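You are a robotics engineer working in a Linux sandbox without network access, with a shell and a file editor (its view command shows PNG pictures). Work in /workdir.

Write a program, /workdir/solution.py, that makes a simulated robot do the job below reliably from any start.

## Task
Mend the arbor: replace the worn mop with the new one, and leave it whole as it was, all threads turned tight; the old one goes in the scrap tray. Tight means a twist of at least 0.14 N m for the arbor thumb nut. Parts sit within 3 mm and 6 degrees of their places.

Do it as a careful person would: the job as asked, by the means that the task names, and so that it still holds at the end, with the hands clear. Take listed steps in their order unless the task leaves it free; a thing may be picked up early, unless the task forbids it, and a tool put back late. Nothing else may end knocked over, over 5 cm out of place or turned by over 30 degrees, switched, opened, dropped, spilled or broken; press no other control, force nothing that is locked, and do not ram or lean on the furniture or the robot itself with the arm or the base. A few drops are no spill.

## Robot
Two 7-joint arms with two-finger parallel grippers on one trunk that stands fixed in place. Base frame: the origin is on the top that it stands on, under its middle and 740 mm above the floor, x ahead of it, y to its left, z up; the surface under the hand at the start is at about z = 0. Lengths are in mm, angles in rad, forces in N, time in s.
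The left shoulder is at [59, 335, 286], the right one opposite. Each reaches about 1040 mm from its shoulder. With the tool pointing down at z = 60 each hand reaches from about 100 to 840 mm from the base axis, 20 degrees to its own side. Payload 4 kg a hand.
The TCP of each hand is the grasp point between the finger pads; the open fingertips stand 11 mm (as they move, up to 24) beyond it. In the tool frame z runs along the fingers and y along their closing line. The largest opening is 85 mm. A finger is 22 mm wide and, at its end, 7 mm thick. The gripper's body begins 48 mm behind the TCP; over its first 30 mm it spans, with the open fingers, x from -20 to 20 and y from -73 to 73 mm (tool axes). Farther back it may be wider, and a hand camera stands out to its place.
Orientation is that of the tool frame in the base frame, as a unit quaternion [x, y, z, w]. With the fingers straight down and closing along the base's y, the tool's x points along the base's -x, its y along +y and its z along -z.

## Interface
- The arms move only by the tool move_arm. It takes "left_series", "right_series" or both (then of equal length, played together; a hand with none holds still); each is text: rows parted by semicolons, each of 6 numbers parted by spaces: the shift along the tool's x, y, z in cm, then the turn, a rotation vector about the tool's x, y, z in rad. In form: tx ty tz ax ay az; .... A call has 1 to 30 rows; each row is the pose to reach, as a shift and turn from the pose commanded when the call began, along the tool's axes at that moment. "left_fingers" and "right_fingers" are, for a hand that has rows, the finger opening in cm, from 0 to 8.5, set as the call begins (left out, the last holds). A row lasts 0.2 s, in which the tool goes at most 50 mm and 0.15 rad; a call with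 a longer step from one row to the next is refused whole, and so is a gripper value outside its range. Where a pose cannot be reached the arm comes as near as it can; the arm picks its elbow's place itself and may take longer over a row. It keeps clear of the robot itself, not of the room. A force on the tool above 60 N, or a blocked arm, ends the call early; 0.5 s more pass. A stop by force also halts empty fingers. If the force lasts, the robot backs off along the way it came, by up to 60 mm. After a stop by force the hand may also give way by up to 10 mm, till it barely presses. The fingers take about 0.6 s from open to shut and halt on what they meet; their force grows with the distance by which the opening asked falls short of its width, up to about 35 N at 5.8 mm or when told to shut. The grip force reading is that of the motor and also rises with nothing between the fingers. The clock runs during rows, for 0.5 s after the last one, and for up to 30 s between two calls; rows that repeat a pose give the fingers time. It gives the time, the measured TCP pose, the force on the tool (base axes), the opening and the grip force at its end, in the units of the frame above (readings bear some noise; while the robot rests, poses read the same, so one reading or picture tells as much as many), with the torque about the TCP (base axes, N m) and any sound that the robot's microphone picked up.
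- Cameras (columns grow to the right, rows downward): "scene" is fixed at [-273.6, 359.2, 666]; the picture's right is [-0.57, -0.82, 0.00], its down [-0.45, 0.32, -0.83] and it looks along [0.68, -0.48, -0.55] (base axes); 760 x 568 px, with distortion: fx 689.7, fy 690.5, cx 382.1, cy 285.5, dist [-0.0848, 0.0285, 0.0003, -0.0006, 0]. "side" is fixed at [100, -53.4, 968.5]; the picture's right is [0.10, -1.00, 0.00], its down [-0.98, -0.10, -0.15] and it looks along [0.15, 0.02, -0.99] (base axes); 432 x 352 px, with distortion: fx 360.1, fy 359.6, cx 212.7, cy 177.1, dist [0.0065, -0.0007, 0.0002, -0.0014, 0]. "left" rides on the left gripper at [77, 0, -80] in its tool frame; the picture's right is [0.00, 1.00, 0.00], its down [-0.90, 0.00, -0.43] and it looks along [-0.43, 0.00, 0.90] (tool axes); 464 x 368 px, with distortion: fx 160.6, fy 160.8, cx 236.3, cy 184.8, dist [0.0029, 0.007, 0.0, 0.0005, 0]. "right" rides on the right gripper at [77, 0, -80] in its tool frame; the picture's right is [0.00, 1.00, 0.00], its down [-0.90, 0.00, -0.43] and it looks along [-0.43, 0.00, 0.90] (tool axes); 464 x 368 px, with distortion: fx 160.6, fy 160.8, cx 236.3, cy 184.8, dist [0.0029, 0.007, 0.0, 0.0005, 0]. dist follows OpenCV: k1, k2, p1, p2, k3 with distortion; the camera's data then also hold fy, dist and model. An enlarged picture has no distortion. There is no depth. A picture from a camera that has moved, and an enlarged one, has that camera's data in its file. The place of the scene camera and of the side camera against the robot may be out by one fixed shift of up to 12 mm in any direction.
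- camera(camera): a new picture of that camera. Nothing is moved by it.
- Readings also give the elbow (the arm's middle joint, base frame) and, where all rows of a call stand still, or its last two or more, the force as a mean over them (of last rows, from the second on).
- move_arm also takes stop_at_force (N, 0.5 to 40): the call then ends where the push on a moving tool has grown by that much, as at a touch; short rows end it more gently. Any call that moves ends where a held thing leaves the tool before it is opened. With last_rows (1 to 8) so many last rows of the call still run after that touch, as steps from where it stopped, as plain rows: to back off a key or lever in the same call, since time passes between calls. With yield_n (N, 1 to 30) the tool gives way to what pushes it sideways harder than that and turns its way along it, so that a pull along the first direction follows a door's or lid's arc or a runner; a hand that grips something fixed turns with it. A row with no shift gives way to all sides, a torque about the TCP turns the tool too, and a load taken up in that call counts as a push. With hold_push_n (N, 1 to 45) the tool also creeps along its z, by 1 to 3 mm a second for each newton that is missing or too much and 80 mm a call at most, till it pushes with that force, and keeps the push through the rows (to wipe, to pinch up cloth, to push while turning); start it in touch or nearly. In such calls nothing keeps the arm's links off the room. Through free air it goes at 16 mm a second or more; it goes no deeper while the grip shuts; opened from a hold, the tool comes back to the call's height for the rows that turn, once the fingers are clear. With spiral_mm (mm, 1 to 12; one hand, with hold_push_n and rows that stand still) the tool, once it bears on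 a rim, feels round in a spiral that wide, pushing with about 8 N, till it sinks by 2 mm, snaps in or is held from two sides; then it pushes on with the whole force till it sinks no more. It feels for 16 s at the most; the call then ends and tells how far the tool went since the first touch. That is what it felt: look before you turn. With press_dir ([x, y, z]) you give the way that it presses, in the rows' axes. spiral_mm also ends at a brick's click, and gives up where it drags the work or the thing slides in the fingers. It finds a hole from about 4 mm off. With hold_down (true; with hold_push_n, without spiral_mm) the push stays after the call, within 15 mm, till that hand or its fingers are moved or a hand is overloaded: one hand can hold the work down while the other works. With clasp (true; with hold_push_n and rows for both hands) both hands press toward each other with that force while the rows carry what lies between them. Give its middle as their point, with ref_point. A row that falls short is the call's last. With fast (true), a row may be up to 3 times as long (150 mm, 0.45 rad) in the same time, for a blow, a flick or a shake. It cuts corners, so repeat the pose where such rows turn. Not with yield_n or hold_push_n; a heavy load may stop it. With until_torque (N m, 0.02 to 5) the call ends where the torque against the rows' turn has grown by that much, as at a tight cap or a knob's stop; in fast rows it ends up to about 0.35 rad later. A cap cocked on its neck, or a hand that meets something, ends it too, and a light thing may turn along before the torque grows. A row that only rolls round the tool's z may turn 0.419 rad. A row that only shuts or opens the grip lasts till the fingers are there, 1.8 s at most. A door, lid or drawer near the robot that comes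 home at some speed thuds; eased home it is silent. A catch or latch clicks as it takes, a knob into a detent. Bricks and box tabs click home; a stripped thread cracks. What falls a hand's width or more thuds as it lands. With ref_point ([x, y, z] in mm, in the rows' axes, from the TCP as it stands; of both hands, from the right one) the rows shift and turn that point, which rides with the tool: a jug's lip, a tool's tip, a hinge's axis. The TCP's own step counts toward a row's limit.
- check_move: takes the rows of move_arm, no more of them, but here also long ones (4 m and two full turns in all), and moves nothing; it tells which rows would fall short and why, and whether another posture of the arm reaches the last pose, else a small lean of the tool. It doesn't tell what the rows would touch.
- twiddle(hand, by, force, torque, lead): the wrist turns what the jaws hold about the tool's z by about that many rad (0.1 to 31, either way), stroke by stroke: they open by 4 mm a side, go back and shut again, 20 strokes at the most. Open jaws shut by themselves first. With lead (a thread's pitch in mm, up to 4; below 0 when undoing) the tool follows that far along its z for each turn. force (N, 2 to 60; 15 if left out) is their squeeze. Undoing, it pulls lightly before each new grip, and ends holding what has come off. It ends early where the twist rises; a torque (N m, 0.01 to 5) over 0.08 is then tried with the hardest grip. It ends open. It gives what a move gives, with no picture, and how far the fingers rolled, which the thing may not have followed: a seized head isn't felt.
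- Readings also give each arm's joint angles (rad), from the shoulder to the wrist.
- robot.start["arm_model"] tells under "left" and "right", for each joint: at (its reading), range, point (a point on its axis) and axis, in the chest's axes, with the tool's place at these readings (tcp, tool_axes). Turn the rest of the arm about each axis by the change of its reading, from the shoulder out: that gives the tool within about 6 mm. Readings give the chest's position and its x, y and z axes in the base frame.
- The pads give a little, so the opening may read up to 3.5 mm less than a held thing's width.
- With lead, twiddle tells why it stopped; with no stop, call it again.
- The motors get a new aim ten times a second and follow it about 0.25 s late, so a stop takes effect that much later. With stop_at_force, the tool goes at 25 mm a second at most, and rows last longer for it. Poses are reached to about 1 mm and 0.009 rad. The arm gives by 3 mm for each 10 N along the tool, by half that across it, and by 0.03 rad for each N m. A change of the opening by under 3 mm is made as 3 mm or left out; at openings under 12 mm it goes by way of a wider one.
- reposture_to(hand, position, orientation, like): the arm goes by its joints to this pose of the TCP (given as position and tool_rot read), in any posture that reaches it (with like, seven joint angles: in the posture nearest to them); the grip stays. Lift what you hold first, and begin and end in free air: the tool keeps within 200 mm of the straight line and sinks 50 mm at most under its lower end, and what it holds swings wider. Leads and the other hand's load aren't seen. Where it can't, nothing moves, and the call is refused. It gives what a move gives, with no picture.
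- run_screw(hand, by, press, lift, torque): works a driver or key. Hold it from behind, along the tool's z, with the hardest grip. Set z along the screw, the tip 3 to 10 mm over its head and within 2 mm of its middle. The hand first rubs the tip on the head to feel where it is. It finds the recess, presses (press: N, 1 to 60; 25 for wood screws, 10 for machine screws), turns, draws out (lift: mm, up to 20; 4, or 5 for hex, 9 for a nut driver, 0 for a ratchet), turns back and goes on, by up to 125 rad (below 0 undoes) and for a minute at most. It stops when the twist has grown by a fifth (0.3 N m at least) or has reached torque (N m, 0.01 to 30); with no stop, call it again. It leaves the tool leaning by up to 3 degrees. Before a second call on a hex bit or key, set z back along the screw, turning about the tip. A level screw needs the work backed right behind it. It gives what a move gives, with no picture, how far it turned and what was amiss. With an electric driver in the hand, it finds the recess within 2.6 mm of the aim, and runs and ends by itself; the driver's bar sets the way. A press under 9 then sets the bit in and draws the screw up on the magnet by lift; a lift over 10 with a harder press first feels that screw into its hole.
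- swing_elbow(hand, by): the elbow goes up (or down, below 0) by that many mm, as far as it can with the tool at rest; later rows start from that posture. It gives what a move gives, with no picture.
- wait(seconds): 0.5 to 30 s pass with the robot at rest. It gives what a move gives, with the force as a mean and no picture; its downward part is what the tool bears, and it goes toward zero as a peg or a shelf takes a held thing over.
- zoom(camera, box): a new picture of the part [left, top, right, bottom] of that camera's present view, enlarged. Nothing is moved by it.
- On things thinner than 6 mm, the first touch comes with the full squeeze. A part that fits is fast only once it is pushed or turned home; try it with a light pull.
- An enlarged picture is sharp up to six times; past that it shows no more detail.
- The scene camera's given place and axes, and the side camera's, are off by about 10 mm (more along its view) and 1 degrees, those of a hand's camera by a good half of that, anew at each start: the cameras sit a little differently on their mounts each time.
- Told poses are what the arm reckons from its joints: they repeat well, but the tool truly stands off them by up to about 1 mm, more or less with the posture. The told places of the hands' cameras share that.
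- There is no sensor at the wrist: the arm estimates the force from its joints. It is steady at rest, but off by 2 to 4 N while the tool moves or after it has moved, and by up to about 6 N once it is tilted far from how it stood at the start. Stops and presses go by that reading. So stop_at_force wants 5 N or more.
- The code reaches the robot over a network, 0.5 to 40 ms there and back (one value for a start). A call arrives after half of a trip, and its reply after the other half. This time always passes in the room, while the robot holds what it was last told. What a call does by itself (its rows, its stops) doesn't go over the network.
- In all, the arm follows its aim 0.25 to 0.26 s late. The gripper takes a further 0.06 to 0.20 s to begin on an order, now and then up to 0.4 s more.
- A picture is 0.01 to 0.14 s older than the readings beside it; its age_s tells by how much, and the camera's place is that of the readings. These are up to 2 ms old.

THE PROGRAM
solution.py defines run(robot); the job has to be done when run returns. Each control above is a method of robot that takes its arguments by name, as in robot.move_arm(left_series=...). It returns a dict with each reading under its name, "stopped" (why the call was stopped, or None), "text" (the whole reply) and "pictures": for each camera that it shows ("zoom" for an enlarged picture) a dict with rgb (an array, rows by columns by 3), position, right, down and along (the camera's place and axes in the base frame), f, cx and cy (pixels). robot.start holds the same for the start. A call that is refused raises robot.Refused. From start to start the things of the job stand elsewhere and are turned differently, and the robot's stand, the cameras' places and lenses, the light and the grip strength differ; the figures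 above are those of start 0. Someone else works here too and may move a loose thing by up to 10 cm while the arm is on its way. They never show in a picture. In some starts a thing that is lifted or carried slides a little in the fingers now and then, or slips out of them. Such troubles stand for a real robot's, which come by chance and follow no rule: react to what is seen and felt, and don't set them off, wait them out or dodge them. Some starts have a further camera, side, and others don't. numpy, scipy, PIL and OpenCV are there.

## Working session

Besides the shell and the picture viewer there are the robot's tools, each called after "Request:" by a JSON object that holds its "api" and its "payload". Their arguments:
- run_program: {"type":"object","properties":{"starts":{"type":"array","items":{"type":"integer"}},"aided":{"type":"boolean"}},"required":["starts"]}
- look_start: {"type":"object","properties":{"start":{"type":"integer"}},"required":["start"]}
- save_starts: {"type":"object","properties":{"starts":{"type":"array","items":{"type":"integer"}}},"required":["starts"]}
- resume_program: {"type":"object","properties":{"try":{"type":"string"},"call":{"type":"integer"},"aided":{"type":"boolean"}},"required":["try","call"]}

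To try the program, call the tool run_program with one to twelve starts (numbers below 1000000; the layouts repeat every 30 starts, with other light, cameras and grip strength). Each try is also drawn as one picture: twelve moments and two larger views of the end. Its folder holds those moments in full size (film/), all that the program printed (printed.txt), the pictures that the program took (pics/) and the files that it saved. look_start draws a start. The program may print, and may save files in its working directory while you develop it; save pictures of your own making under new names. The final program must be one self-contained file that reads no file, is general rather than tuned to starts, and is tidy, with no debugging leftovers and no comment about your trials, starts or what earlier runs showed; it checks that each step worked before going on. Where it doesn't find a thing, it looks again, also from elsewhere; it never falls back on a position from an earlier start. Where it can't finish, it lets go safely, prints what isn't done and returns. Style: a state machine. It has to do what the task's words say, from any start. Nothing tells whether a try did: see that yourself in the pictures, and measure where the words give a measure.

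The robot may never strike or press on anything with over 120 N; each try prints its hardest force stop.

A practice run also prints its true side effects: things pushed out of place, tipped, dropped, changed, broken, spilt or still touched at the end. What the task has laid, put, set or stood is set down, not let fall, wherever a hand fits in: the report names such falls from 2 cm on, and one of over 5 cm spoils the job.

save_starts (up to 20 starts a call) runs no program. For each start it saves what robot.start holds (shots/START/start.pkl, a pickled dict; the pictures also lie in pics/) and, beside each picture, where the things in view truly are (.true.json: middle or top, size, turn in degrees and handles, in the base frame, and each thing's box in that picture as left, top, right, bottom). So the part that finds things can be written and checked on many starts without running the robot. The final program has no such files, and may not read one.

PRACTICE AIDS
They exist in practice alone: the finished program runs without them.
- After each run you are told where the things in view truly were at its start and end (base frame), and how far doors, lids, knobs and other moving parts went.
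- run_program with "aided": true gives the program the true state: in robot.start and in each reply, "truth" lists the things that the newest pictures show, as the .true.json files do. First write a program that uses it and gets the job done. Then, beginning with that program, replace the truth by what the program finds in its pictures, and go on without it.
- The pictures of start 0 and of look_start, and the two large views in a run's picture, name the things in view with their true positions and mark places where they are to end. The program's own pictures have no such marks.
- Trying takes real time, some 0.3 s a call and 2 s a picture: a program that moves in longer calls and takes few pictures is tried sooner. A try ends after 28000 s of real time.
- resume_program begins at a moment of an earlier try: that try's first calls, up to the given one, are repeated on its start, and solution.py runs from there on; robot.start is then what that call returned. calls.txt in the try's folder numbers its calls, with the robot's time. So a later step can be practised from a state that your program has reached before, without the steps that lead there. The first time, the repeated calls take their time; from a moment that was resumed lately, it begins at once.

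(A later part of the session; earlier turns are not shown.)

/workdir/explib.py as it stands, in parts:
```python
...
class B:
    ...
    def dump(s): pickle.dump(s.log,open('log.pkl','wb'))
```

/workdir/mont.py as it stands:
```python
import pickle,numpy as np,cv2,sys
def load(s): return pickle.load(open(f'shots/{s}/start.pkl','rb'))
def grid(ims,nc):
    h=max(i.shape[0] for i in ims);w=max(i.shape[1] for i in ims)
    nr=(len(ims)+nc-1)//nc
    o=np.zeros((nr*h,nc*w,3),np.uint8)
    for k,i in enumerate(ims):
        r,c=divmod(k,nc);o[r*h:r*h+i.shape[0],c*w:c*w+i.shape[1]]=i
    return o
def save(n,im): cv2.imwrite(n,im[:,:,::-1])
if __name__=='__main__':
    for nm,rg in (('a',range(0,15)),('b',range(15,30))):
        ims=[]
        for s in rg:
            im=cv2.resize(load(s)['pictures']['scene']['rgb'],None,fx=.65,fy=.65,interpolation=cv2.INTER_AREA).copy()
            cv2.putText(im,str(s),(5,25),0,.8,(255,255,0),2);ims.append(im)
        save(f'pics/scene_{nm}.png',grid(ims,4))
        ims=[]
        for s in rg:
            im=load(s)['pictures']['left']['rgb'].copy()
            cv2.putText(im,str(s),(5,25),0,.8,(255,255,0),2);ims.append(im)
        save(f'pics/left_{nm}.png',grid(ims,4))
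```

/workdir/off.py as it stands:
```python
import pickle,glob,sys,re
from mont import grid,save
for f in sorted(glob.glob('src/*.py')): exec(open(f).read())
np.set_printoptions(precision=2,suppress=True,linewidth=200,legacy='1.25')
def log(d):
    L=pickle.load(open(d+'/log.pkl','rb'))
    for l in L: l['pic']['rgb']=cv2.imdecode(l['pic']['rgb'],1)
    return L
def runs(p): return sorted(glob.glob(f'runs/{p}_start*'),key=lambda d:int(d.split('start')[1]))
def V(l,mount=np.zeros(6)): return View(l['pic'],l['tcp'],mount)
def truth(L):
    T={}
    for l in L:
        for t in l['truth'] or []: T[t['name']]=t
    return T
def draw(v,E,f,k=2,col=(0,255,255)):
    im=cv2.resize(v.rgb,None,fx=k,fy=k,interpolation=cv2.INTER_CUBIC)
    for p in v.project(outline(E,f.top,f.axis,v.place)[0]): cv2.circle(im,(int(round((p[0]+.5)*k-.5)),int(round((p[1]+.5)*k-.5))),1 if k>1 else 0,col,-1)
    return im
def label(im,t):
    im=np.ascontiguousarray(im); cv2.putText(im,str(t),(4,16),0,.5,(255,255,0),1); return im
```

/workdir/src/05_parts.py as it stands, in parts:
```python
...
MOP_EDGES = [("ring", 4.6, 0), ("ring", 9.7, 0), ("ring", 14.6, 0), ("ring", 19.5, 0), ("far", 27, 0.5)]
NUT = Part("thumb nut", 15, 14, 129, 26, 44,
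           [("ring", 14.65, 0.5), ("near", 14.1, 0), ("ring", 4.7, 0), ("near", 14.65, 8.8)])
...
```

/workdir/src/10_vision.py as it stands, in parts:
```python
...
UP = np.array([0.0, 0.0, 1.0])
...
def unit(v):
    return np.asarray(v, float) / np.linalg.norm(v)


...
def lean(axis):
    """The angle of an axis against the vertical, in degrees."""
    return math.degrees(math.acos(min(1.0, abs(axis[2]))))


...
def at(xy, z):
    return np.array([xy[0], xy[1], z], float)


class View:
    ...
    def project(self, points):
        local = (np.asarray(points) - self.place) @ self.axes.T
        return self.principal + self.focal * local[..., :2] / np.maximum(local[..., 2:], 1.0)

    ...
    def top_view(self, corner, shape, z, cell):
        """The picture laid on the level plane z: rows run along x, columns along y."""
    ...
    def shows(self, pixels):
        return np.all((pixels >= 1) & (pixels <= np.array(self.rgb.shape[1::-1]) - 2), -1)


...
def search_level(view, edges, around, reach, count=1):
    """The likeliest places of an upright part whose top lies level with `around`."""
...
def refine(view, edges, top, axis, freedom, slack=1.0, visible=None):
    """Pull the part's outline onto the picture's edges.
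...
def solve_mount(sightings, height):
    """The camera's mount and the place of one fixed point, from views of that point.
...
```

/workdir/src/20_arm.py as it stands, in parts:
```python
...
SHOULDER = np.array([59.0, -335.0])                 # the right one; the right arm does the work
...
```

View /workdir/pics/a.png

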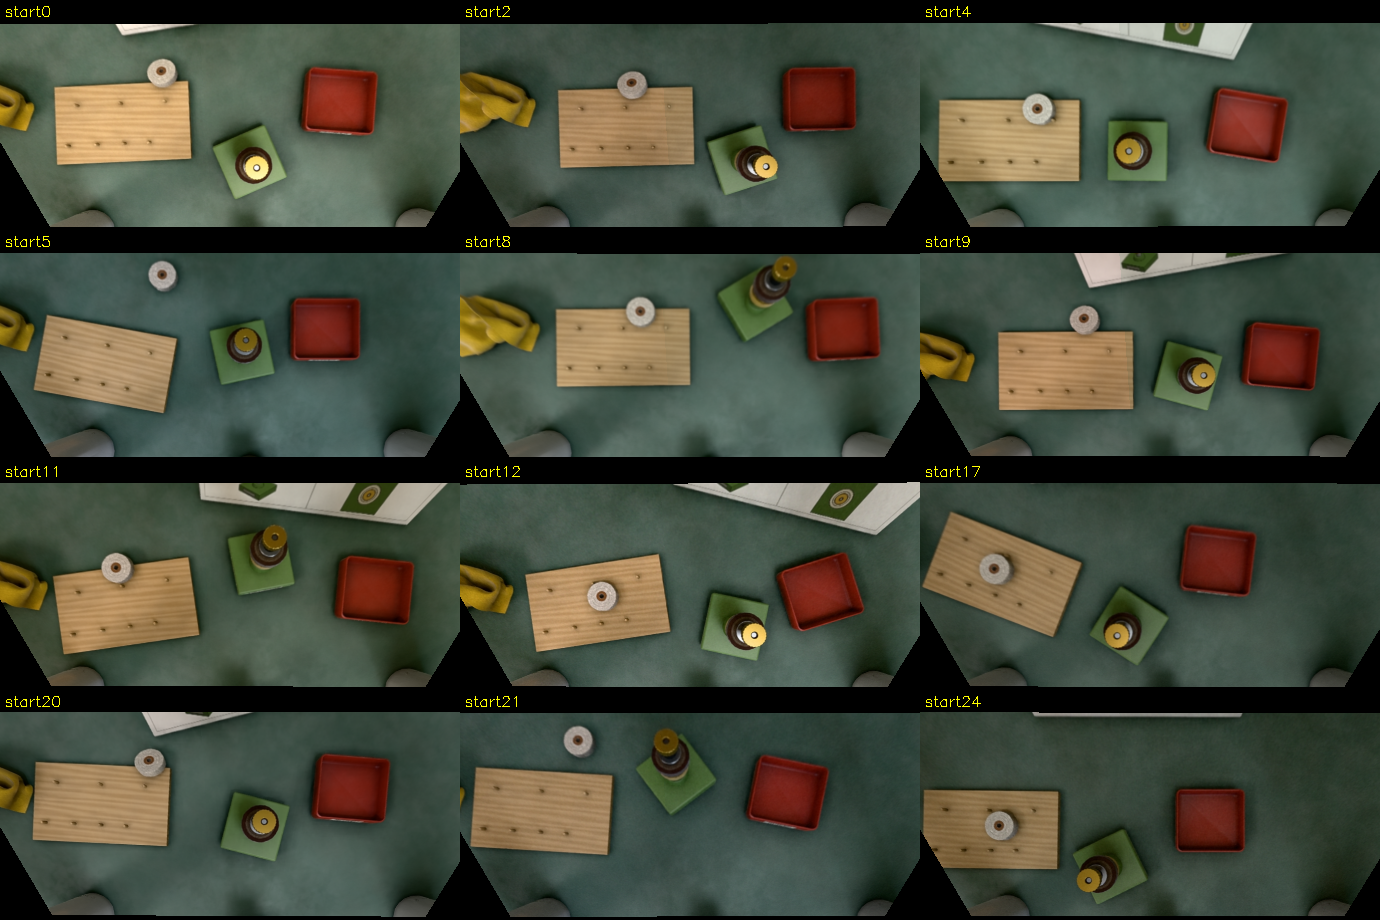

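```bash
cd /workdir; cat > t4.py <<'E'
from off import *
import time
MOUNT={}
for d in runs('012'):
    L=log(d); T=truth(L)
    A=at(T['arbor thumb nut']['centre'],143)
    mount=np.zeros(6); S=[]; guess=A+[8,-8,0]; sc=[]
    t0=time.time()
    for k,l in enumerate(L[2:10]):
        v=V(l,mount)
        c=search_level(v,NUT.edges,guess,35 if k==0 else 14,2)
        f=refine(v,NUT.edges,c[0].top,UP,(8,8,15,0),slack=1.5)
        f=refine(v,NUT.edges,f.top,UP,(8,8,15,0))
        sc.append((round(c[0].score,2),round(c[1].score,2),round(f.score,2)))
        S.append((v,v.axes@(f.top-v.place)))
        mount,guess,miss=solve_mount(S,143)
    print(d[9:],'mount',mount[:3],np.degrees(mount[3:]),'err',guess-A,'miss',miss.max().round(2),'t',round(time.time()-t0,1))
    print('     ',[s[2] for s in sc],[s[0]-s[1]>0.1 for s in sc].count(False))
    for sub in ((0,1,2,3,4,6),(1,2,3,4,6),(0,1,3,4,6),(0,1,2,3,4)):
        m,g,ms=solve_mount([S[i] for i in sub],143); print('        ',sub,g-guess,m[:3]-mount[:3])
    MOUNT[d]=mount
pickle.dump(MOUNT,open('mounts.pkl','wb'))
E
python t4.py
```

```text
start0 mount [-2.26  5.14  1.68] [-0.58 -0.92  0.34] err [-0.16 -0.83  0.  ] miss 0.67 t 0.5
      [0.8, 0.77, 0.75, 0.77, 0.77, 0.71, 0.83, 0.7] 0
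         (0, 1, 2, 3, 4, 6) [0.05 0.03 0.  ] [ 0.32 -0.13 -0.01]
         (1, 2, 3, 4, 6) [0.02 0.04 0.  ] [-0.65  0.06 -0.68]
         (0, 1, 3, 4, 6) [ 0.04 -0.01  0.  ] [ 0.21  0.29 -0.2 ]
         (0, 1, 2, 3, 4) [-2.06 -4.75  0.  ] [ 2.46 -4.9  -0.13]
start2 mount [-1.86 -2.21 -2.82] [0.25 0.11 0.45] err [-0.54  0.08  0.  ] miss 0.55 t 0.5
      [0.8, 0.8, 0.77, 0.76, 0.77, 0.73, 0.83, 0.7] 0
         (0, 1, 2, 3, 4, 6) [0.03 0.02 0.  ] [0.51 0.03 0.01]
         (1, 2, 3, 4, 6) [0.03 0.02 0.  ] [ 0.79 -0.01 -0.01]
         (0, 1, 3, 4, 6) [-0.    0.02  0.  ] [ 0.1   0.03 -0.11]
         (0, 1, 2, 3, 4) [-3.5   3.62  0.  ] [ 4.08  3.6  -0.09]
start4 mount [ 1.85  0.35 13.81] [ 0.1  -0.65 -0.01] err [-0.77  0.11  0.  ] miss 0.68 t 0.5
      [0.78, 0.78, 0.66, 0.75, 0.76, 0.71, 0.82, 0.73] 0
         (0, 1, 2, 3, 4, 6) [-0.09  0.03  0.  ] [ 0.05  0.02 -0.23]
         (1, 2, 3, 4, 6) [-0.11  0.03  0.  ] [-0.58 -0.09 -0.74]
         (0, 1, 3, 4, 6) [-0.08  0.01  0.  ] [ 0.49  0.26 -0.54]
         (0, 1, 2, 3, 4) [ 1.54 -0.46  0.  ] [-1.53 -0.47 -0.31]
start5 mount [ 9.27  1.71 -9.94] [-0.13 -0.04 -0.17] err [ 0.31 -0.21  0.  ] miss 0.6 t 0.5
      [0.81, 0.8, 0.73, 0.78, 0.8, 0.76, 0.83, 0.74] 0
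         (0, 1, 2, 3, 4, 6) [0.03 0.03 0.  ] [0.71 0.01 0.07]
         (1, 2, 3, 4, 6) [0.03 0.03 0.  ] [ 1.17 -0.06  0.17]
         (0, 1, 3, 4, 6) [-0.02 -0.01  0.  ] [ 0.09  0.44 -0.05]
         (0, 1, 2, 3, 4) [ 9.98 -1.46  0.  ] [-9.1  -1.49 -0.12]
start8 mount [ 7.58  4.34 -7.54] [ 0.64 -0.47 -0.67] err [-0.49  0.22  0.  ] miss 0.55 t 0.5
      [0.77, 0.79, 0.74, 0.76, 0.78, 0.74, 0.84, 0.73] 0
         (0, 1, 2, 3, 4, 6) [-0.08 -0.03  0.  ] [ 0.17 -0.07 -0.4 ]
         (1, 2, 3, 4, 6) [-0.07 -0.04  0.  ] [ 0.89 -0.27 -0.13]
         (0, 1, 3, 4, 6) [-0.13 -0.07  0.  ] [-0.54  0.32 -0.5 ]
         (0, 1, 2, 3, 4) [ 7.88 -4.1   0.  ] [-7.6  -4.15 -0.52]
start9 mount [-3.96  0.13  0.29] [-0.19 -0.13  0.43] err [ 1.08 -0.66  0.  ] miss 0.76 t 0.5
      [0.8, 0.79, 0.77, 0.78, 0.78, 0.74, 0.83, 0.7] 0
         (0, 1, 2, 3, 4, 6) [-0.04  0.01  0.  ] [-0.02  0.12 -0.33]
         (1, 2, 3, 4, 6) [-0.04  0.    0.  ] [ 0.15 -0.18 -0.37]
         (0, 1, 3, 4, 6) [-0.05 -0.02  0.  ] [ 0.05  0.38 -0.64]
         (0, 1, 2, 3, 4) [-4.41 -0.06  0.  ] [ 4.34  0.06 -0.47]
start11 mount [-1.89 -4.23  3.29] [ 0.58 -0.09 -0.31] err [ 0.21 -0.13  0.  ] miss 0.58 t 0.5
      [0.81, 0.78, 0.73, 0.78, 0.78, 0.75, 0.81, 0.74] 0
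         (0, 1, 2, 3, 4, 6) [-0.04  0.04  0.  ] [ 0.06 -0.21 -0.25]
         (1, 2, 3, 4, 6) [-0.03  0.01  0.  ] [ 0.88 -0.62  0.17]
         (0, 1, 3, 4, 6) [-0.07 -0.07  0.  ] [-0.1   0.7  -0.51]
         (0, 1, 2, 3, 4) [1.37 4.2  0.  ] [-1.34  3.94 -0.4 ]
start12 mount [-4.87 -1.16  4.29] [-0.5  -0.54 -0.31] err [-0.25 -0.02  0.  ] miss 0.52 t 0.4
      [0.8, 0.76, 0.73, 0.74, 0.77, 0.72, 0.84, 0.67] 0
         (0, 1, 2, 3, 4, 6) [ 0.02 -0.01  0.  ] [ 0.29 -0.12 -0.07]
         (1, 2, 3, 4, 6) [ 0.02 -0.01  0.  ] [ 0.37  0.04 -0.17]
         (0, 1, 3, 4, 6) [-0.   -0.06  0.  ] [-0.05  0.31 -0.16]
         (0, 1, 2, 3, 4) [-5.08  1.45  0.  ] [ 5.38  1.35 -0.21]
start17 mount [-5.66  3.54  7.76] [ 0.5   0.19 -0.2 ] err [0.35 0.29 0.  ] miss 0.61 t 0.4
      [0.79, 0.78, 0.79, 0.73, 0.77, 0.73, 0.83, 0.72] 0
         (0, 1, 2, 3, 4, 6) [ 0.01 -0.03  0.  ] [ 0.67 -0.3   0.17]
         (1, 2, 3, 4, 6) [ 0.01 -0.04  0.  ] [ 0.73 -0.54  0.06]
         (0, 1, 3, 4, 6) [-0.02 -0.11  0.  ] [0.33 0.41 0.08]
         (0, 1, 2, 3, 4) [-4.96 -3.03  0.  ] [ 5.65 -3.29  0.02]
start20 mount [-1.45  5.51  2.12] [-0.52  0.75 -0.25] err [0.46 0.06 0.  ] miss 0.6 t 0.4
      [0.83, 0.8, 0.75, 0.8, 0.79, 0.73, 0.82, 0.71] 0
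         (0, 1, 2, 3, 4, 6) [0.05 0.06 0.  ] [ 0.21  0.03 -0.08]
         (1, 2, 3, 4, 6) [0.09 0.07 0.  ] [2.03 0.02 0.93]
         (0, 1, 3, 4, 6) [0.03 0.03 0.  ] [ 0.11  0.36 -0.35]
         (0, 1, 2, 3, 4) [-1.08 -4.41  0.  ] [ 1.31 -4.44 -0.23]
start21 mount [-0.84  6.43  9.65] [ 0.01 -0.69 -0.06] err [-0.27 -0.41  0.  ] miss 0.59 t 0.5
      [0.81, 0.77, 0.7, 0.76, 0.75, 0.72, 0.82, 0.74] 0
         (0, 1, 2, 3, 4, 6) [-0.03  0.    0.  ] [ 0.37 -0.07 -0.07]
         (1, 2, 3, 4, 6) [-0.07 -0.01  0.  ] [-0.41 -0.25 -0.7 ]
         (0, 1, 3, 4, 6) [-0.07 -0.04  0.  ] [-0.    0.3  -0.21]
         (0, 1, 2, 3, 4) [-0.77 -6.15  0.  ] [ 1.14 -6.19 -0.22]
start24 mount [-4.18 -0.56 -0.14] [ 0.01  0.02 -0.57] err [ 0.6  -0.92  0.  ] miss 0.64 t 0.4
      [0.82, 0.77, 0.76, 0.72, 0.75, 0.7, 0.84, 0.72] 0
         (0, 1, 2, 3, 4, 6) [-0.04 -0.    0.  ] [ 0.27  0.04 -0.11]
         (1, 2, 3, 4, 6) [-0.05  0.    0.  ] [ 0.1   0.15 -0.38]
         (0, 1, 3, 4, 6) [-0.06  0.07  0.  ] [ 0.14 -0.58 -0.36]
         (0, 1, 2, 3, 4) [-3.91  0.6   0.  ] [ 4.15  0.63 -0.26]
```

```bash
cd /workdir; cat > t5.py <<'E'
from off import *
MOUNT=pickle.load(open('mounts.pkl','rb'))
ims=[]
for d in runs('012'):
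    L=log(d); T=truth(L); t=T['new mop']; N=np.array(t['centre'])
    print(d[9:],N,t['tilt'],t['yaw'])
    for l in L[10:12]:
        v=V(l,MOUNT[d])
        c=search_level(v,MOP_EDGES,at(N+[5,5,0],19),25,2)
        fs=[]
        for ax in [UP]+[unit([.25*math.cos(a),.25*math.sin(a),1]) for a in np.arange(4)*math.pi/2]:
            f=refine(v,MOP_EDGES,c[0].top,ax,(8,8,10,.3),slack=1.2)
            fs.append(f)
        f=max(fs,key=lambda f:f.score)
        print('    ',round(c[0].score,2),round(c[1].score,2),'err',f.top-7*f.axis-N,'axis',f.axis,round(lean(f.axis),1),np.array([g.score for g in fs]),np.array([lean(g.axis) for g in fs]).round(0))
        ims.append(label(cv2.resize(draw(v,MOP_EDGES,f),None,fx=.3,fy=.3,interpolation=cv2.INTER_AREA),d[9:]))
save('pics/a.png',grid(ims,6))
E
python t5.py
```

```text
start0 [380. 181.  13.] 14 161.0
     0.42 0.15 err [ 0.01 -0.55  0.81] axis [0.22 0.01 0.98] 12.7 [0.72 0.72 0.73 0.49 0.72] [13. 13. 13.  8. 13.]
     0.45 0.16 err [-0.29 -0.16  1.5 ] axis [0.23 0.02 0.97] 13.4 [0.79 0.79 0.79 0.79 0.51] [13. 14. 13. 13. 11.]
start2 [349. 147.  16.] 20 134.0
     0.38 0.22 err [-0.08  0.59  0.19] axis [0.33 0.   0.94] 19.5 [0.5  0.72 0.5  0.49 0.51] [ 5. 20.  9.  5.  9.]
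     0.35 0.15 err [-0.22  0.19 -0.62] axis [0.32 0.02 0.95] 18.9 [0.8  0.79 0.8  0.82 0.53] [20. 20. 20. 19. 12.]
start4 [298. 247.  17.] 0 78.0
     0.47 0.13 err [-0.11  0.36 -0.38] axis [-0.03 -0.01  1.  ] 1.6 [0.72 0.48 0.72 0.71 0.72] [ 2. 19.  2.  2.  2.]
     0.44 0.13 err [-0.8   0.69  0.71] axis [0.01 0.   1.  ] 0.6 [0.75 0.75 0.76 0.75 0.42] [ 1.  1.  1.  1. 20.]
start5 [423. 179.   7.] 0 38.0
     0.63 0.17 err [-0.33  0.17  1.05] axis [-0.02 -0.    1.  ] 0.9 [0.67 0.67 0.67 0.68 0.67] [0. 1. 0. 1. 1.]
     0.61 0.16 err [-0.51  1.99  3.29] axis [-0.01 -0.02  1.  ] 1.2 [0.73 0.73 0.72 0.73 0.73] [1. 1. 1. 1. 1.]
start8 [347. 138.  17.] 0 13.0
     0.5 0.15 err [ 1.6  -0.62 -1.78] axis [-0.05 -0.    1.  ] 2.8 [0.67 0.4  0.67 0.67 0.66] [ 2. 23.  2.  3.  2.]
     0.46 0.14 err [ 0.02 -1.17 -0.14] axis [-0.    0.02  1.  ] 1.4 [0.72 0.72 0.72 0.71 0.4 ] [ 1.  1.  1.  1. 22.]
start9 [340. 169.  13.] 12 -73.0
     0.46 0.16 err [ 2.21 -0.75 -0.33] axis [0.18 0.   0.98] 10.1 [0.71 0.71 0.71 0.74 0.71] [11. 11. 11. 10. 11.]
     0.49 0.15 err [ 1.67 -0.52  0.47] axis [0.21 0.02 0.98] 12.0 [0.77 0.77 0.78 0.78 0.53] [12. 12. 12. 12. 12.]
start11 [301. 250.  17.] 0 -124.0
     0.53 0.16 err [ 0.67 -0.31  0.15] axis [-0.02  0.01  1.  ] 0.9 [0.75 0.53 0.76 0.76 0.75] [ 1. 18.  1.  1.  1.]
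     0.48 0.15 err [0.34 0.18 1.08] axis [0.02 0.   1.  ] 0.9 [0.8  0.8  0.8  0.8  0.46] [ 1.  1.  1.  1. 21.]
start12 [253. 209.  17.] 0 -80.0
     0.5 0.16 err [-0.13  0.52  0.08] axis [-0.02  0.    1.  ] 1.1 [0.78 0.55 0.77 0.79 0.77] [ 1. 17.  1.  1.  1.]
     0.45 0.14 err [-0.53  0.41  0.9 ] axis [0.01 0.01 1.  ] 0.7 [0.8  0.8  0.8  0.8  0.44] [ 1.  1.  1.  1. 21.]
start17 [299. 331.  17.] 0 -114.0
     0.46 0.15 err [ 0.13 -0.2  -0.29] axis [-0.03  0.01  1.  ] 1.7 [0.73 0.46 0.73 0.73 0.72] [ 2. 18.  2.  2.  1.]
     0.42 0.14 err [-1.02 -0.17  0.82] axis [0.01 0.02 1.  ] 1.3 [0.76 0.76 0.76 0.76 0.44] [ 1.  1.  1.  1. 21.]
start20 [367. 204.  15.] 18 -116.0
     0.39 0.2 err [-0.12  0.18  1.27] axis [ 0.31 -0.02  0.95] 18.3 [0.51 0.73 0.52 0.51 0.51] [ 4. 18. 10.  4.  7.]
     0.36 0.15 err [0.46 0.29 0.88] axis [ 0.31 -0.01  0.95] 17.9 [0.77 0.77 0.78 0.83 0.52] [18. 18. 18. 18. 13.]
start21 [416. 265.   7.] 0 -173.0
     0.61 0.16 err [ 0.48 -0.37  1.01] axis [-0.02  0.01  1.  ] 1.1 [0.7  0.68 0.69 0.71 0.7 ] [1. 0. 1. 1. 0.]
     0.59 0.17 err [-0.07  1.3   2.9 ] axis [ 0.01 -0.02  1.  ] 1.1 [0.74 0.74 0.74 0.75 0.75] [1. 1. 1. 1. 1.]
start24 [247. 331.  17.] 0 117.0
     0.5 0.16 err [ 1.22 -0.77  0.37] axis [-0.02 -0.    1.  ] 1.3 [0.77 0.76 0.76 0.78 0.77] [1. 0. 1. 1. 1.]
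     0.45 0.15 err [ 0.65 -0.01  1.22] axis [0.01 0.01 1.  ] 0.7 [0.81 0.81 0.81 0.81 0.49] [ 1.  1.  1.  1. 17.]
```

View /workdir/pics/a.png

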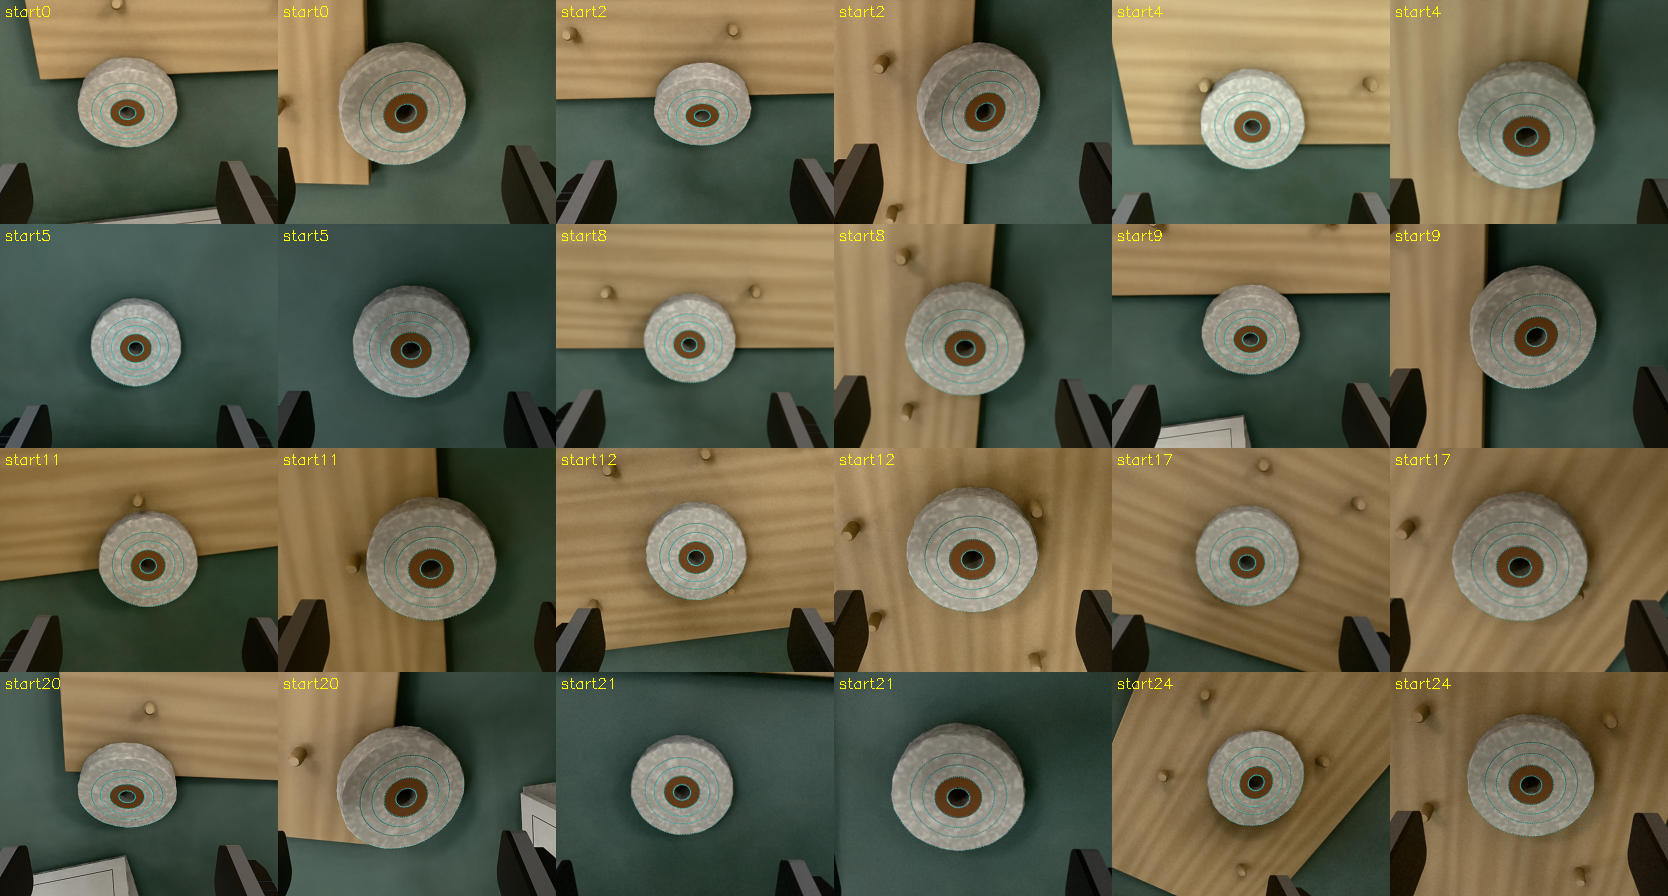

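```bash
cd /workdir; cat > t6.py <<'E'
from off import *
MOUNT=pickle.load(open('mounts.pkl','rb'))
def samp(views,P):
    out=[]
    for v in views:
        px=v.project(P); ok=v.shows(px)
        if ok.sum()>len(P)*.5:
            c=v.rgb[px[ok,1].astype(int),px[ok,0].astype(int)].astype(float)+3
            out.append(c)
    return np.vstack(out)
def ring(c,r,z): a=np.arange(40)*2*np.pi/40; return np.c_[c[0]+r*np.cos(a),c[1]+r*np.sin(a),np.full(40,z)]
def st(c):
    f=np.c_[np.log(c[:,0]/c[:,1]),np.log(c[:,2]/c[:,1]),np.log(c[:,1])]
    return np.median(f,0)
for d in runs('012'):
    L=log(d); T=truth(L); vs=[V(l,MOUNT[d]) for l in L[:2]]
    tab=np.vstack([(lambda t,s:t[s])(*v.top_view((60,-420),(115,230),10,4.0)) for v in vs])+3
    print(d[9:].ljust(8),'table',st(tab),'base',st(samp(vs,ring(T['polishing arbor']['centre'],48,30))),'tray',st(samp(vs,ring(T['scrap tray']['centre'],35,4))),'mop',st(samp(vs,ring(T['new mop']['centre'],18,T['new mop']['centre'][2]+7))),
      'board',st(samp(vs,ring(T['mop peg board']['centre'],60,10))),'nut',st(samp(vs,ring(T['polishing arbor']['centre'],10,143))))
L7=pickle.load(open('runs/007_start9/log.pkl','rb'));L8=pickle.load(open('runs/008_start9/log.pkl','rb'))
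print(len(L7),len(L8))
save('pics/a.png',grid([label(l['pic']['rgb'].copy(),i) for i,l in [(i,L7[i]) for i in (4,10,16,19,22)]+[(i,L8[i]) for i in (4,6,8)]],4))
E
python t6.py
```

```text
start0   table [-0.16 -0.2   4.57] base [-0.16 -0.41  4.95] tray [ 1.09 -0.48  3.91] mop [ 0.07 -0.14  5.05] board [ 0.2  -0.39  5.  ] nut [ 0.14 -0.53  5.41]
start2   table [-0.21 -0.17  4.35] base [-0.16 -0.45  4.75] tray [ 1.23 -0.6   3.45] mop [ 0.06 -0.1   4.92] board [ 0.2  -0.38  4.79] nut [ 0.21 -0.73  5.27]
start4   table [-0.25 -0.16  4.49] base [-0.27 -0.46  4.76] tray [ 0.91 -0.21  4.08] mop [-0.01 -0.09  5.13] board [ 0.13 -0.35  4.93] nut [ 0.19 -1.09  4.88]
start5   table [-0.32 -0.12  4.32] base [-0.31 -0.53  4.6 ] tray [ 1.12 -0.31  3.66] mop [-0.01 -0.05  4.9 ] board [ 0.13 -0.32  4.8 ] nut [ 0.21 -1.71  4.47]
start8   table [-0.23 -0.14  4.52] base [-0.28 -0.58  4.69] tray [ 1.2  -0.57  3.56] mop [ 0.02 -0.09  5.15] board [ 0.17 -0.36  4.92] nut [ 0.28 -2.25  4.32]
start9   table [-0.26 -0.17  4.29] base [-0.22 -0.49  4.68] tray [ 1.16 -0.34  3.62] mop [ 0.04 -0.11  4.86] board [ 0.2  -0.41  4.71] nut [ 0.22 -0.94  4.98]
start11  table [-0.2  -0.28  4.34] base [-0.24 -0.8   4.55] tray [ 1.15 -0.78  3.66] mop [ 0.06 -0.14  5.01] board [ 0.21 -0.46  4.78] nut [ 0.32 -2.42  4.29]
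start12  table [-0.22 -0.18  4.37] base [-0.17 -0.44  4.87] tray [ 1.09 -0.38  3.76] mop [ 0.03 -0.1   5.04] board [ 0.19 -0.4   4.78] nut [ 0.17 -0.64  5.38]
start17  table [-0.24 -0.18  4.28] base [-0.21 -0.46  4.62] tray [ 1.12 -0.34  3.58] mop [ 0.03 -0.1   5.02] board [ 0.19 -0.37  4.8 ] nut [ 0.21 -0.93  4.96]
start20  table [-0.22 -0.13  4.41] base [-0.25 -0.46  4.68] tray [ 1.18 -0.35  3.56] mop [ 0.03 -0.09  4.95] board [ 0.18 -0.34  4.9 ] nut [ 0.22 -1.09  4.77]
start21  table [-0.28 -0.12  4.29] base [-0.3  -0.62  4.51] tray [ 1.19 -0.31  3.56] mop [ 0.03 -0.07  4.98] board [ 0.18 -0.35  4.82] nut [ 0.31 -2.32  4.13]
start24  table [-0.22 -0.22  4.26] base [-0.21 -0.71  4.53] tray [ 0.98 -0.31  3.69] mop [ 0.03 -0.11  5.05] board [ 0.21 -0.46  4.74] nut [ 0.24 -1.35  4.76]
25 15
```

View /workdir/pics/a.png

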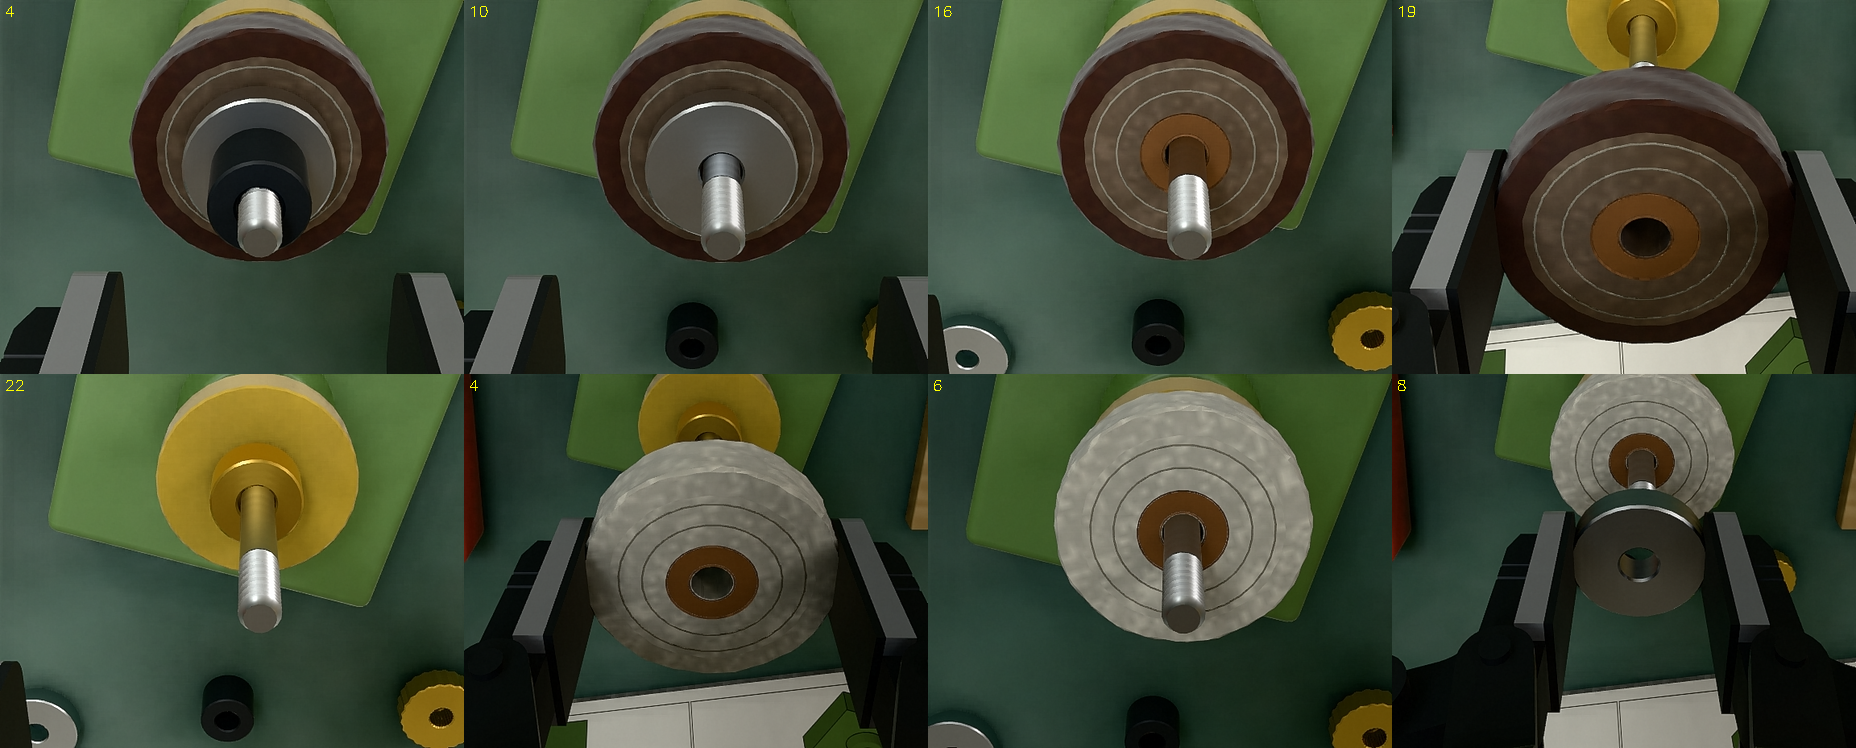

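```bash
cd /workdir; cat > src/00_head.py <<'E'
"""Replace the worn mop of a polishing arbor.

The right arm unscrews the thumb nut, sets nut, collar and flange aside, lays the worn mop in
the scrap tray, builds the stack up again on the new mop and turns the nut tight. Everything
is found with that arm's hand camera, which is first calibrated on the nut.
"""
import math
from collections import Counter, namedtuple
from enum import Enum, auto

import cv2
import numpy as np
from scipy.optimize import least_squares
from scipy.spatial.transform import Rotation


E
cat > src/05_parts.py <<'E'
# ---------------------------------------------------------------- the parts (mm)

# seat: height of its underside on the arbor; grip: the TCP's height over its underside;
# opening: of the fingers around it; edges: what the camera sees of it (see `outline`)
Part = namedtuple("Part", "name radius height seat grip opening edges")

MOP_EDGES = (("ring", 4.6, 0), ("ring", 9.7, 0), ("ring", 14.6, 0), ("ring", 19.5, 0), ("far", 27, 0.5))
NUT = Part("thumb nut", 15, 14, 129, 26, 44,
           (("ring", 14.65, 0.5), ("near", 14.1, 0), ("ring", 4.7, 0), ("near", 14.65, 8.8)))
COLLAR = Part("collar", 10, 16, 112, 28, 38,
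              (("ring", 9.85, 0.6), ("near", 9.3, 0), ("ring", 4.85, 0), ("far", 4.3, 0.6),
               ("near", 9.85, 15.3)))
FLANGE = Part("flange", 16, 8, 104, 26, 48,
              (("ring", 15.65, 0.6), ("near", 15.1, 0), ("ring", 4.85, 0), ("far", 4.3, 0.6)))
WORN_MOP = Part("worn mop", 28, 14, 90, 22, 72, MOP_EDGES)
NEW_MOP = Part("new mop", 28, 14, 90, 23, 72, MOP_EDGES)
FELT_WHEEL = Part("felt wheel", 25, 12, 66, 0, 0, (("ring", 24.6, 0.4), ("near", 9.9, 0), ("ring", 9.8, -11.5)))

OLD_STACK = (FELT_WHEEL, WORN_MOP, FLANGE, COLLAR, NUT)
NEW_STACK = (FELT_WHEEL, NEW_MOP, FLANGE, COLLAR, NUT)

SPINDLE_TIP = 140.0
SPINDLE_EDGES = (("ring", 2.95, 0), ("sides", 4, (1.5, 10)))
PITCH = 1.25
THREAD_LENGTH = 7.5                                 # from the nut's first catch to its seat
BASE_HEIGHT = 30.0
TRAY_RIM, TRAY_FLOOR = 28.0, 4.0


E
cat > src/30_survey.py <<'E'


# ---------------------------------------------------------------- the table from above

class TableMap:
    """The table in cells, sorted by colour. Rows run along x, columns along y."""

    CORNER, SHAPE, CELL, LEVEL = np.array([60.0, -540.0]), (290, 580), 2.0, 10.0
    TILES = ([0, 0, 260, 210], [204, 0, 464, 210])  # of the hand camera, clear of the fingers

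    def __init__(self, views):
        self.eye = views[0].place
        self.seen = np.zeros(self.SHAPE, bool)
        tone = np.zeros(self.SHAPE + (3,))
        for view in views:
            top, seen = view.top_view(self.CORNER, self.SHAPE, self.LEVEL, self.CELL)
            top, overlap = np.log(top + 3), seen & self.seen
            if overlap.any():
                top += np.median((tone - top)[overlap])
            tone[seen & ~self.seen] = top[seen & ~self.seen]
            self.seen |= seen
        red, green, blue = np.moveaxis(tone, -1, 0)
        colour = np.stack([red - green, blue - green, green], -1)
        self.colour = colour - np.median(colour[self.seen], 0)
        redder, bluer, lighter = np.moveaxis(self.colour, -1, 0)

        self.bare = self.seen & (np.abs(redder) < 0.16) & (np.abs(bluer) < 0.17) & (np.abs(lighter) < 0.65)
        self.green = self.seen & (red < green - 0.05) & (bluer < -0.13) & (lighter > 0)
        self.red = self.seen & (red > green + 0.65) & (red > blue + 0.65)
        self.white = self.seen & (np.abs(red - green) < 0.13) & (red < blue + 0.33) & (lighter > 0.25)

    def point(self, cell, z=LEVEL):
        """The place at height z that shows in a cell."""
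        ray = at(self.CORNER + np.asarray(cell) * self.CELL, self.LEVEL) - self.eye
        return self.eye + ray * (z - self.eye[2]) / ray[2]

    def disc(self, outer, inner=0.0):
        reach = int(outer / self.CELL)
        radius = np.hypot(*np.mgrid[-reach:reach + 1, -reach:reach + 1]) * self.CELL
        return ((radius <= outer) & (radius >= inner)).astype(np.uint8)

    def share(self, mask, outer, inner=0.0):
        """How much of a disc or ring about each cell lies in the mask."""
        disc = self.disc(outer, inner).astype(np.float32)
        return cv2.filter2D(mask.astype(np.float32), -1, disc / disc.sum())

    def boxes(self, mask, z):
        """Middle and heading of the hand-sized boxes in a mask, the most free-standing first."""
        mask = cv2.morphologyEx(mask.astype(np.uint8), cv2.MORPH_OPEN, self.disc(5))
        count, labels = cv2.connectedComponents(mask)
        around = self.share(self.bare, 110, 90)
        found = []
        for label in range(1, count):
            cells = np.argwhere(labels == label)
            middle, size, heading = cv2.minAreaRect(cells.astype(np.float32))
            if len(cells) * self.CELL ** 2 > 3500 and 75 < min(size) * self.CELL < max(size) * self.CELL + 1 < 175:
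                freedom = around[tuple(np.clip(np.round(middle).astype(int), 0, np.array(self.SHAPE) - 1))]
                found.append((freedom, self.point(middle, z), math.radians(heading)))
        return [box[1:] for box in sorted(found, key=lambda box: -box[0])]

    def peaks(self, score, least, z, count=4):
        found = []
        while len(found) < count and score.max() > least:
            cell = np.unravel_index(score.argmax(), score.shape)
            found.append(self.point(cell, z))
            cv2.circle(score, (int(cell[1]), int(cell[0])), int(30 / self.CELL), 0.0, -1)
        return found

    def white_discs(self):
        score = self.share(self.white, 25, 13) - self.share(self.white, 44, 36) - self.share(self.white, 6)
        return self.peaks(score, 0.35, 20.0)

    def free_spots(self):
        """Places on the bare table, each with its distance from anything else."""
        bare = cv2.medianBlur(self.bare.astype(np.uint8), 3)
        room = cv2.distanceTransform(bare, cv2.DIST_L2, 5)[::3, ::3] * self.CELL
        cells = np.argwhere(room > 25)
        return self.CORNER + cells * 3 * self.CELL, room[tuple(cells.T)]
E
cat > t7.py <<'E'
from off import *
MOUNT=pickle.load(open('mounts.pkl','rb'))
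ims=[]
for d in runs('012'):
    L=log(d); T=truth(L); m=TableMap([V(l,MOUNT[d]) for l in L[:2]])
    im=np.zeros(m.SHAPE+(3,),np.uint8); im[m.seen]=60; im[m.bare]=(0,60,120); im[m.green]=(0,200,0); im[m.red]=(220,0,0); im[m.white]=255
    A=np.array(T['polishing arbor']['centre'][:2])
    print(d[9:],[(b[0][:2]-A) for b in m.boxes(m.green,30)],[(b[0][:2]-T['scrap tray']['centre'][:2],round((math.degrees(b[1])-T['scrap tray']['yaw']+45)%90-45)) for b in m.boxes(m.red,28)],[p[:2]-T['new mop']['centre'][:2] for p in m.white_discs()])
    P,R=m.free_spots()
    ok=(R>45)&(np.hypot(*(P-A).T)>115)&(np.hypot(*(P-SHOULDER).T)>250)&(np.hypot(*P.T)>190)&(P[:,0]<440)
    for p in P[ok]: c=((p-m.CORNER)/2).astype(int); im[c[0],c[1]]=(255,255,0)
    ims.append(label(cv2.resize(im[220::-1,::-1],None,fx=.9,fy=.9,interpolation=cv2.INTER_AREA),d[9:]))
save('pics/a.png',grid(ims,3))
E
python t7.py
```

```text
start0 [] [(array([-0.54,  4.49]), 0)] [array([-0.29, -1.03])]
start2 [] [(array([0.36, 6.29]), -1)] [array([ 1.54, -0.28])]
start4 [array([-1.84, -0.8 ])] [(array([-0.15,  2.83]), 0)] [array([-2.16,  0.71]), array([ 139.74, -244.22])]
start5 [array([-0.29,  0.56])] [(array([0.21, 5.74]), 0)] [array([-4.53, -2.91])]
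start8 [array([-2.1 ,  2.44])] [(array([1.47, 9.74]), 0)] [array([-0.54,  1.14])]
start9 [array([-8.72,  2.88])] [(array([3.84, 5.67]), 0)] [array([ 2.78, -2.77])]
start11 [array([-3.29, -0.95])] [(array([-0.44,  4.54]), -1)] [array([-1.11, -2.23])]
start12 [] [(array([-0.57,  7.55]), 0)] [array([-1.65,  1.9 ])]
start17 [] [(array([0.46, 1.34]), 0)] [array([-0.97,  0.54])]
start20 [array([-1.94,  0.08])] [(array([-1.75,  5.16]), 1)] [array([ 0.97, -0.68])]
start21 [array([-2.46, -2.65])] [(array([-0.48,  0.65]), 0)] [array([-5.32, -5.38])]
start24 [array([ 0.21, -2.73])] [(array([ 0.21, -0.56]), -1)] [array([-1.51,  0.6 ])]
```

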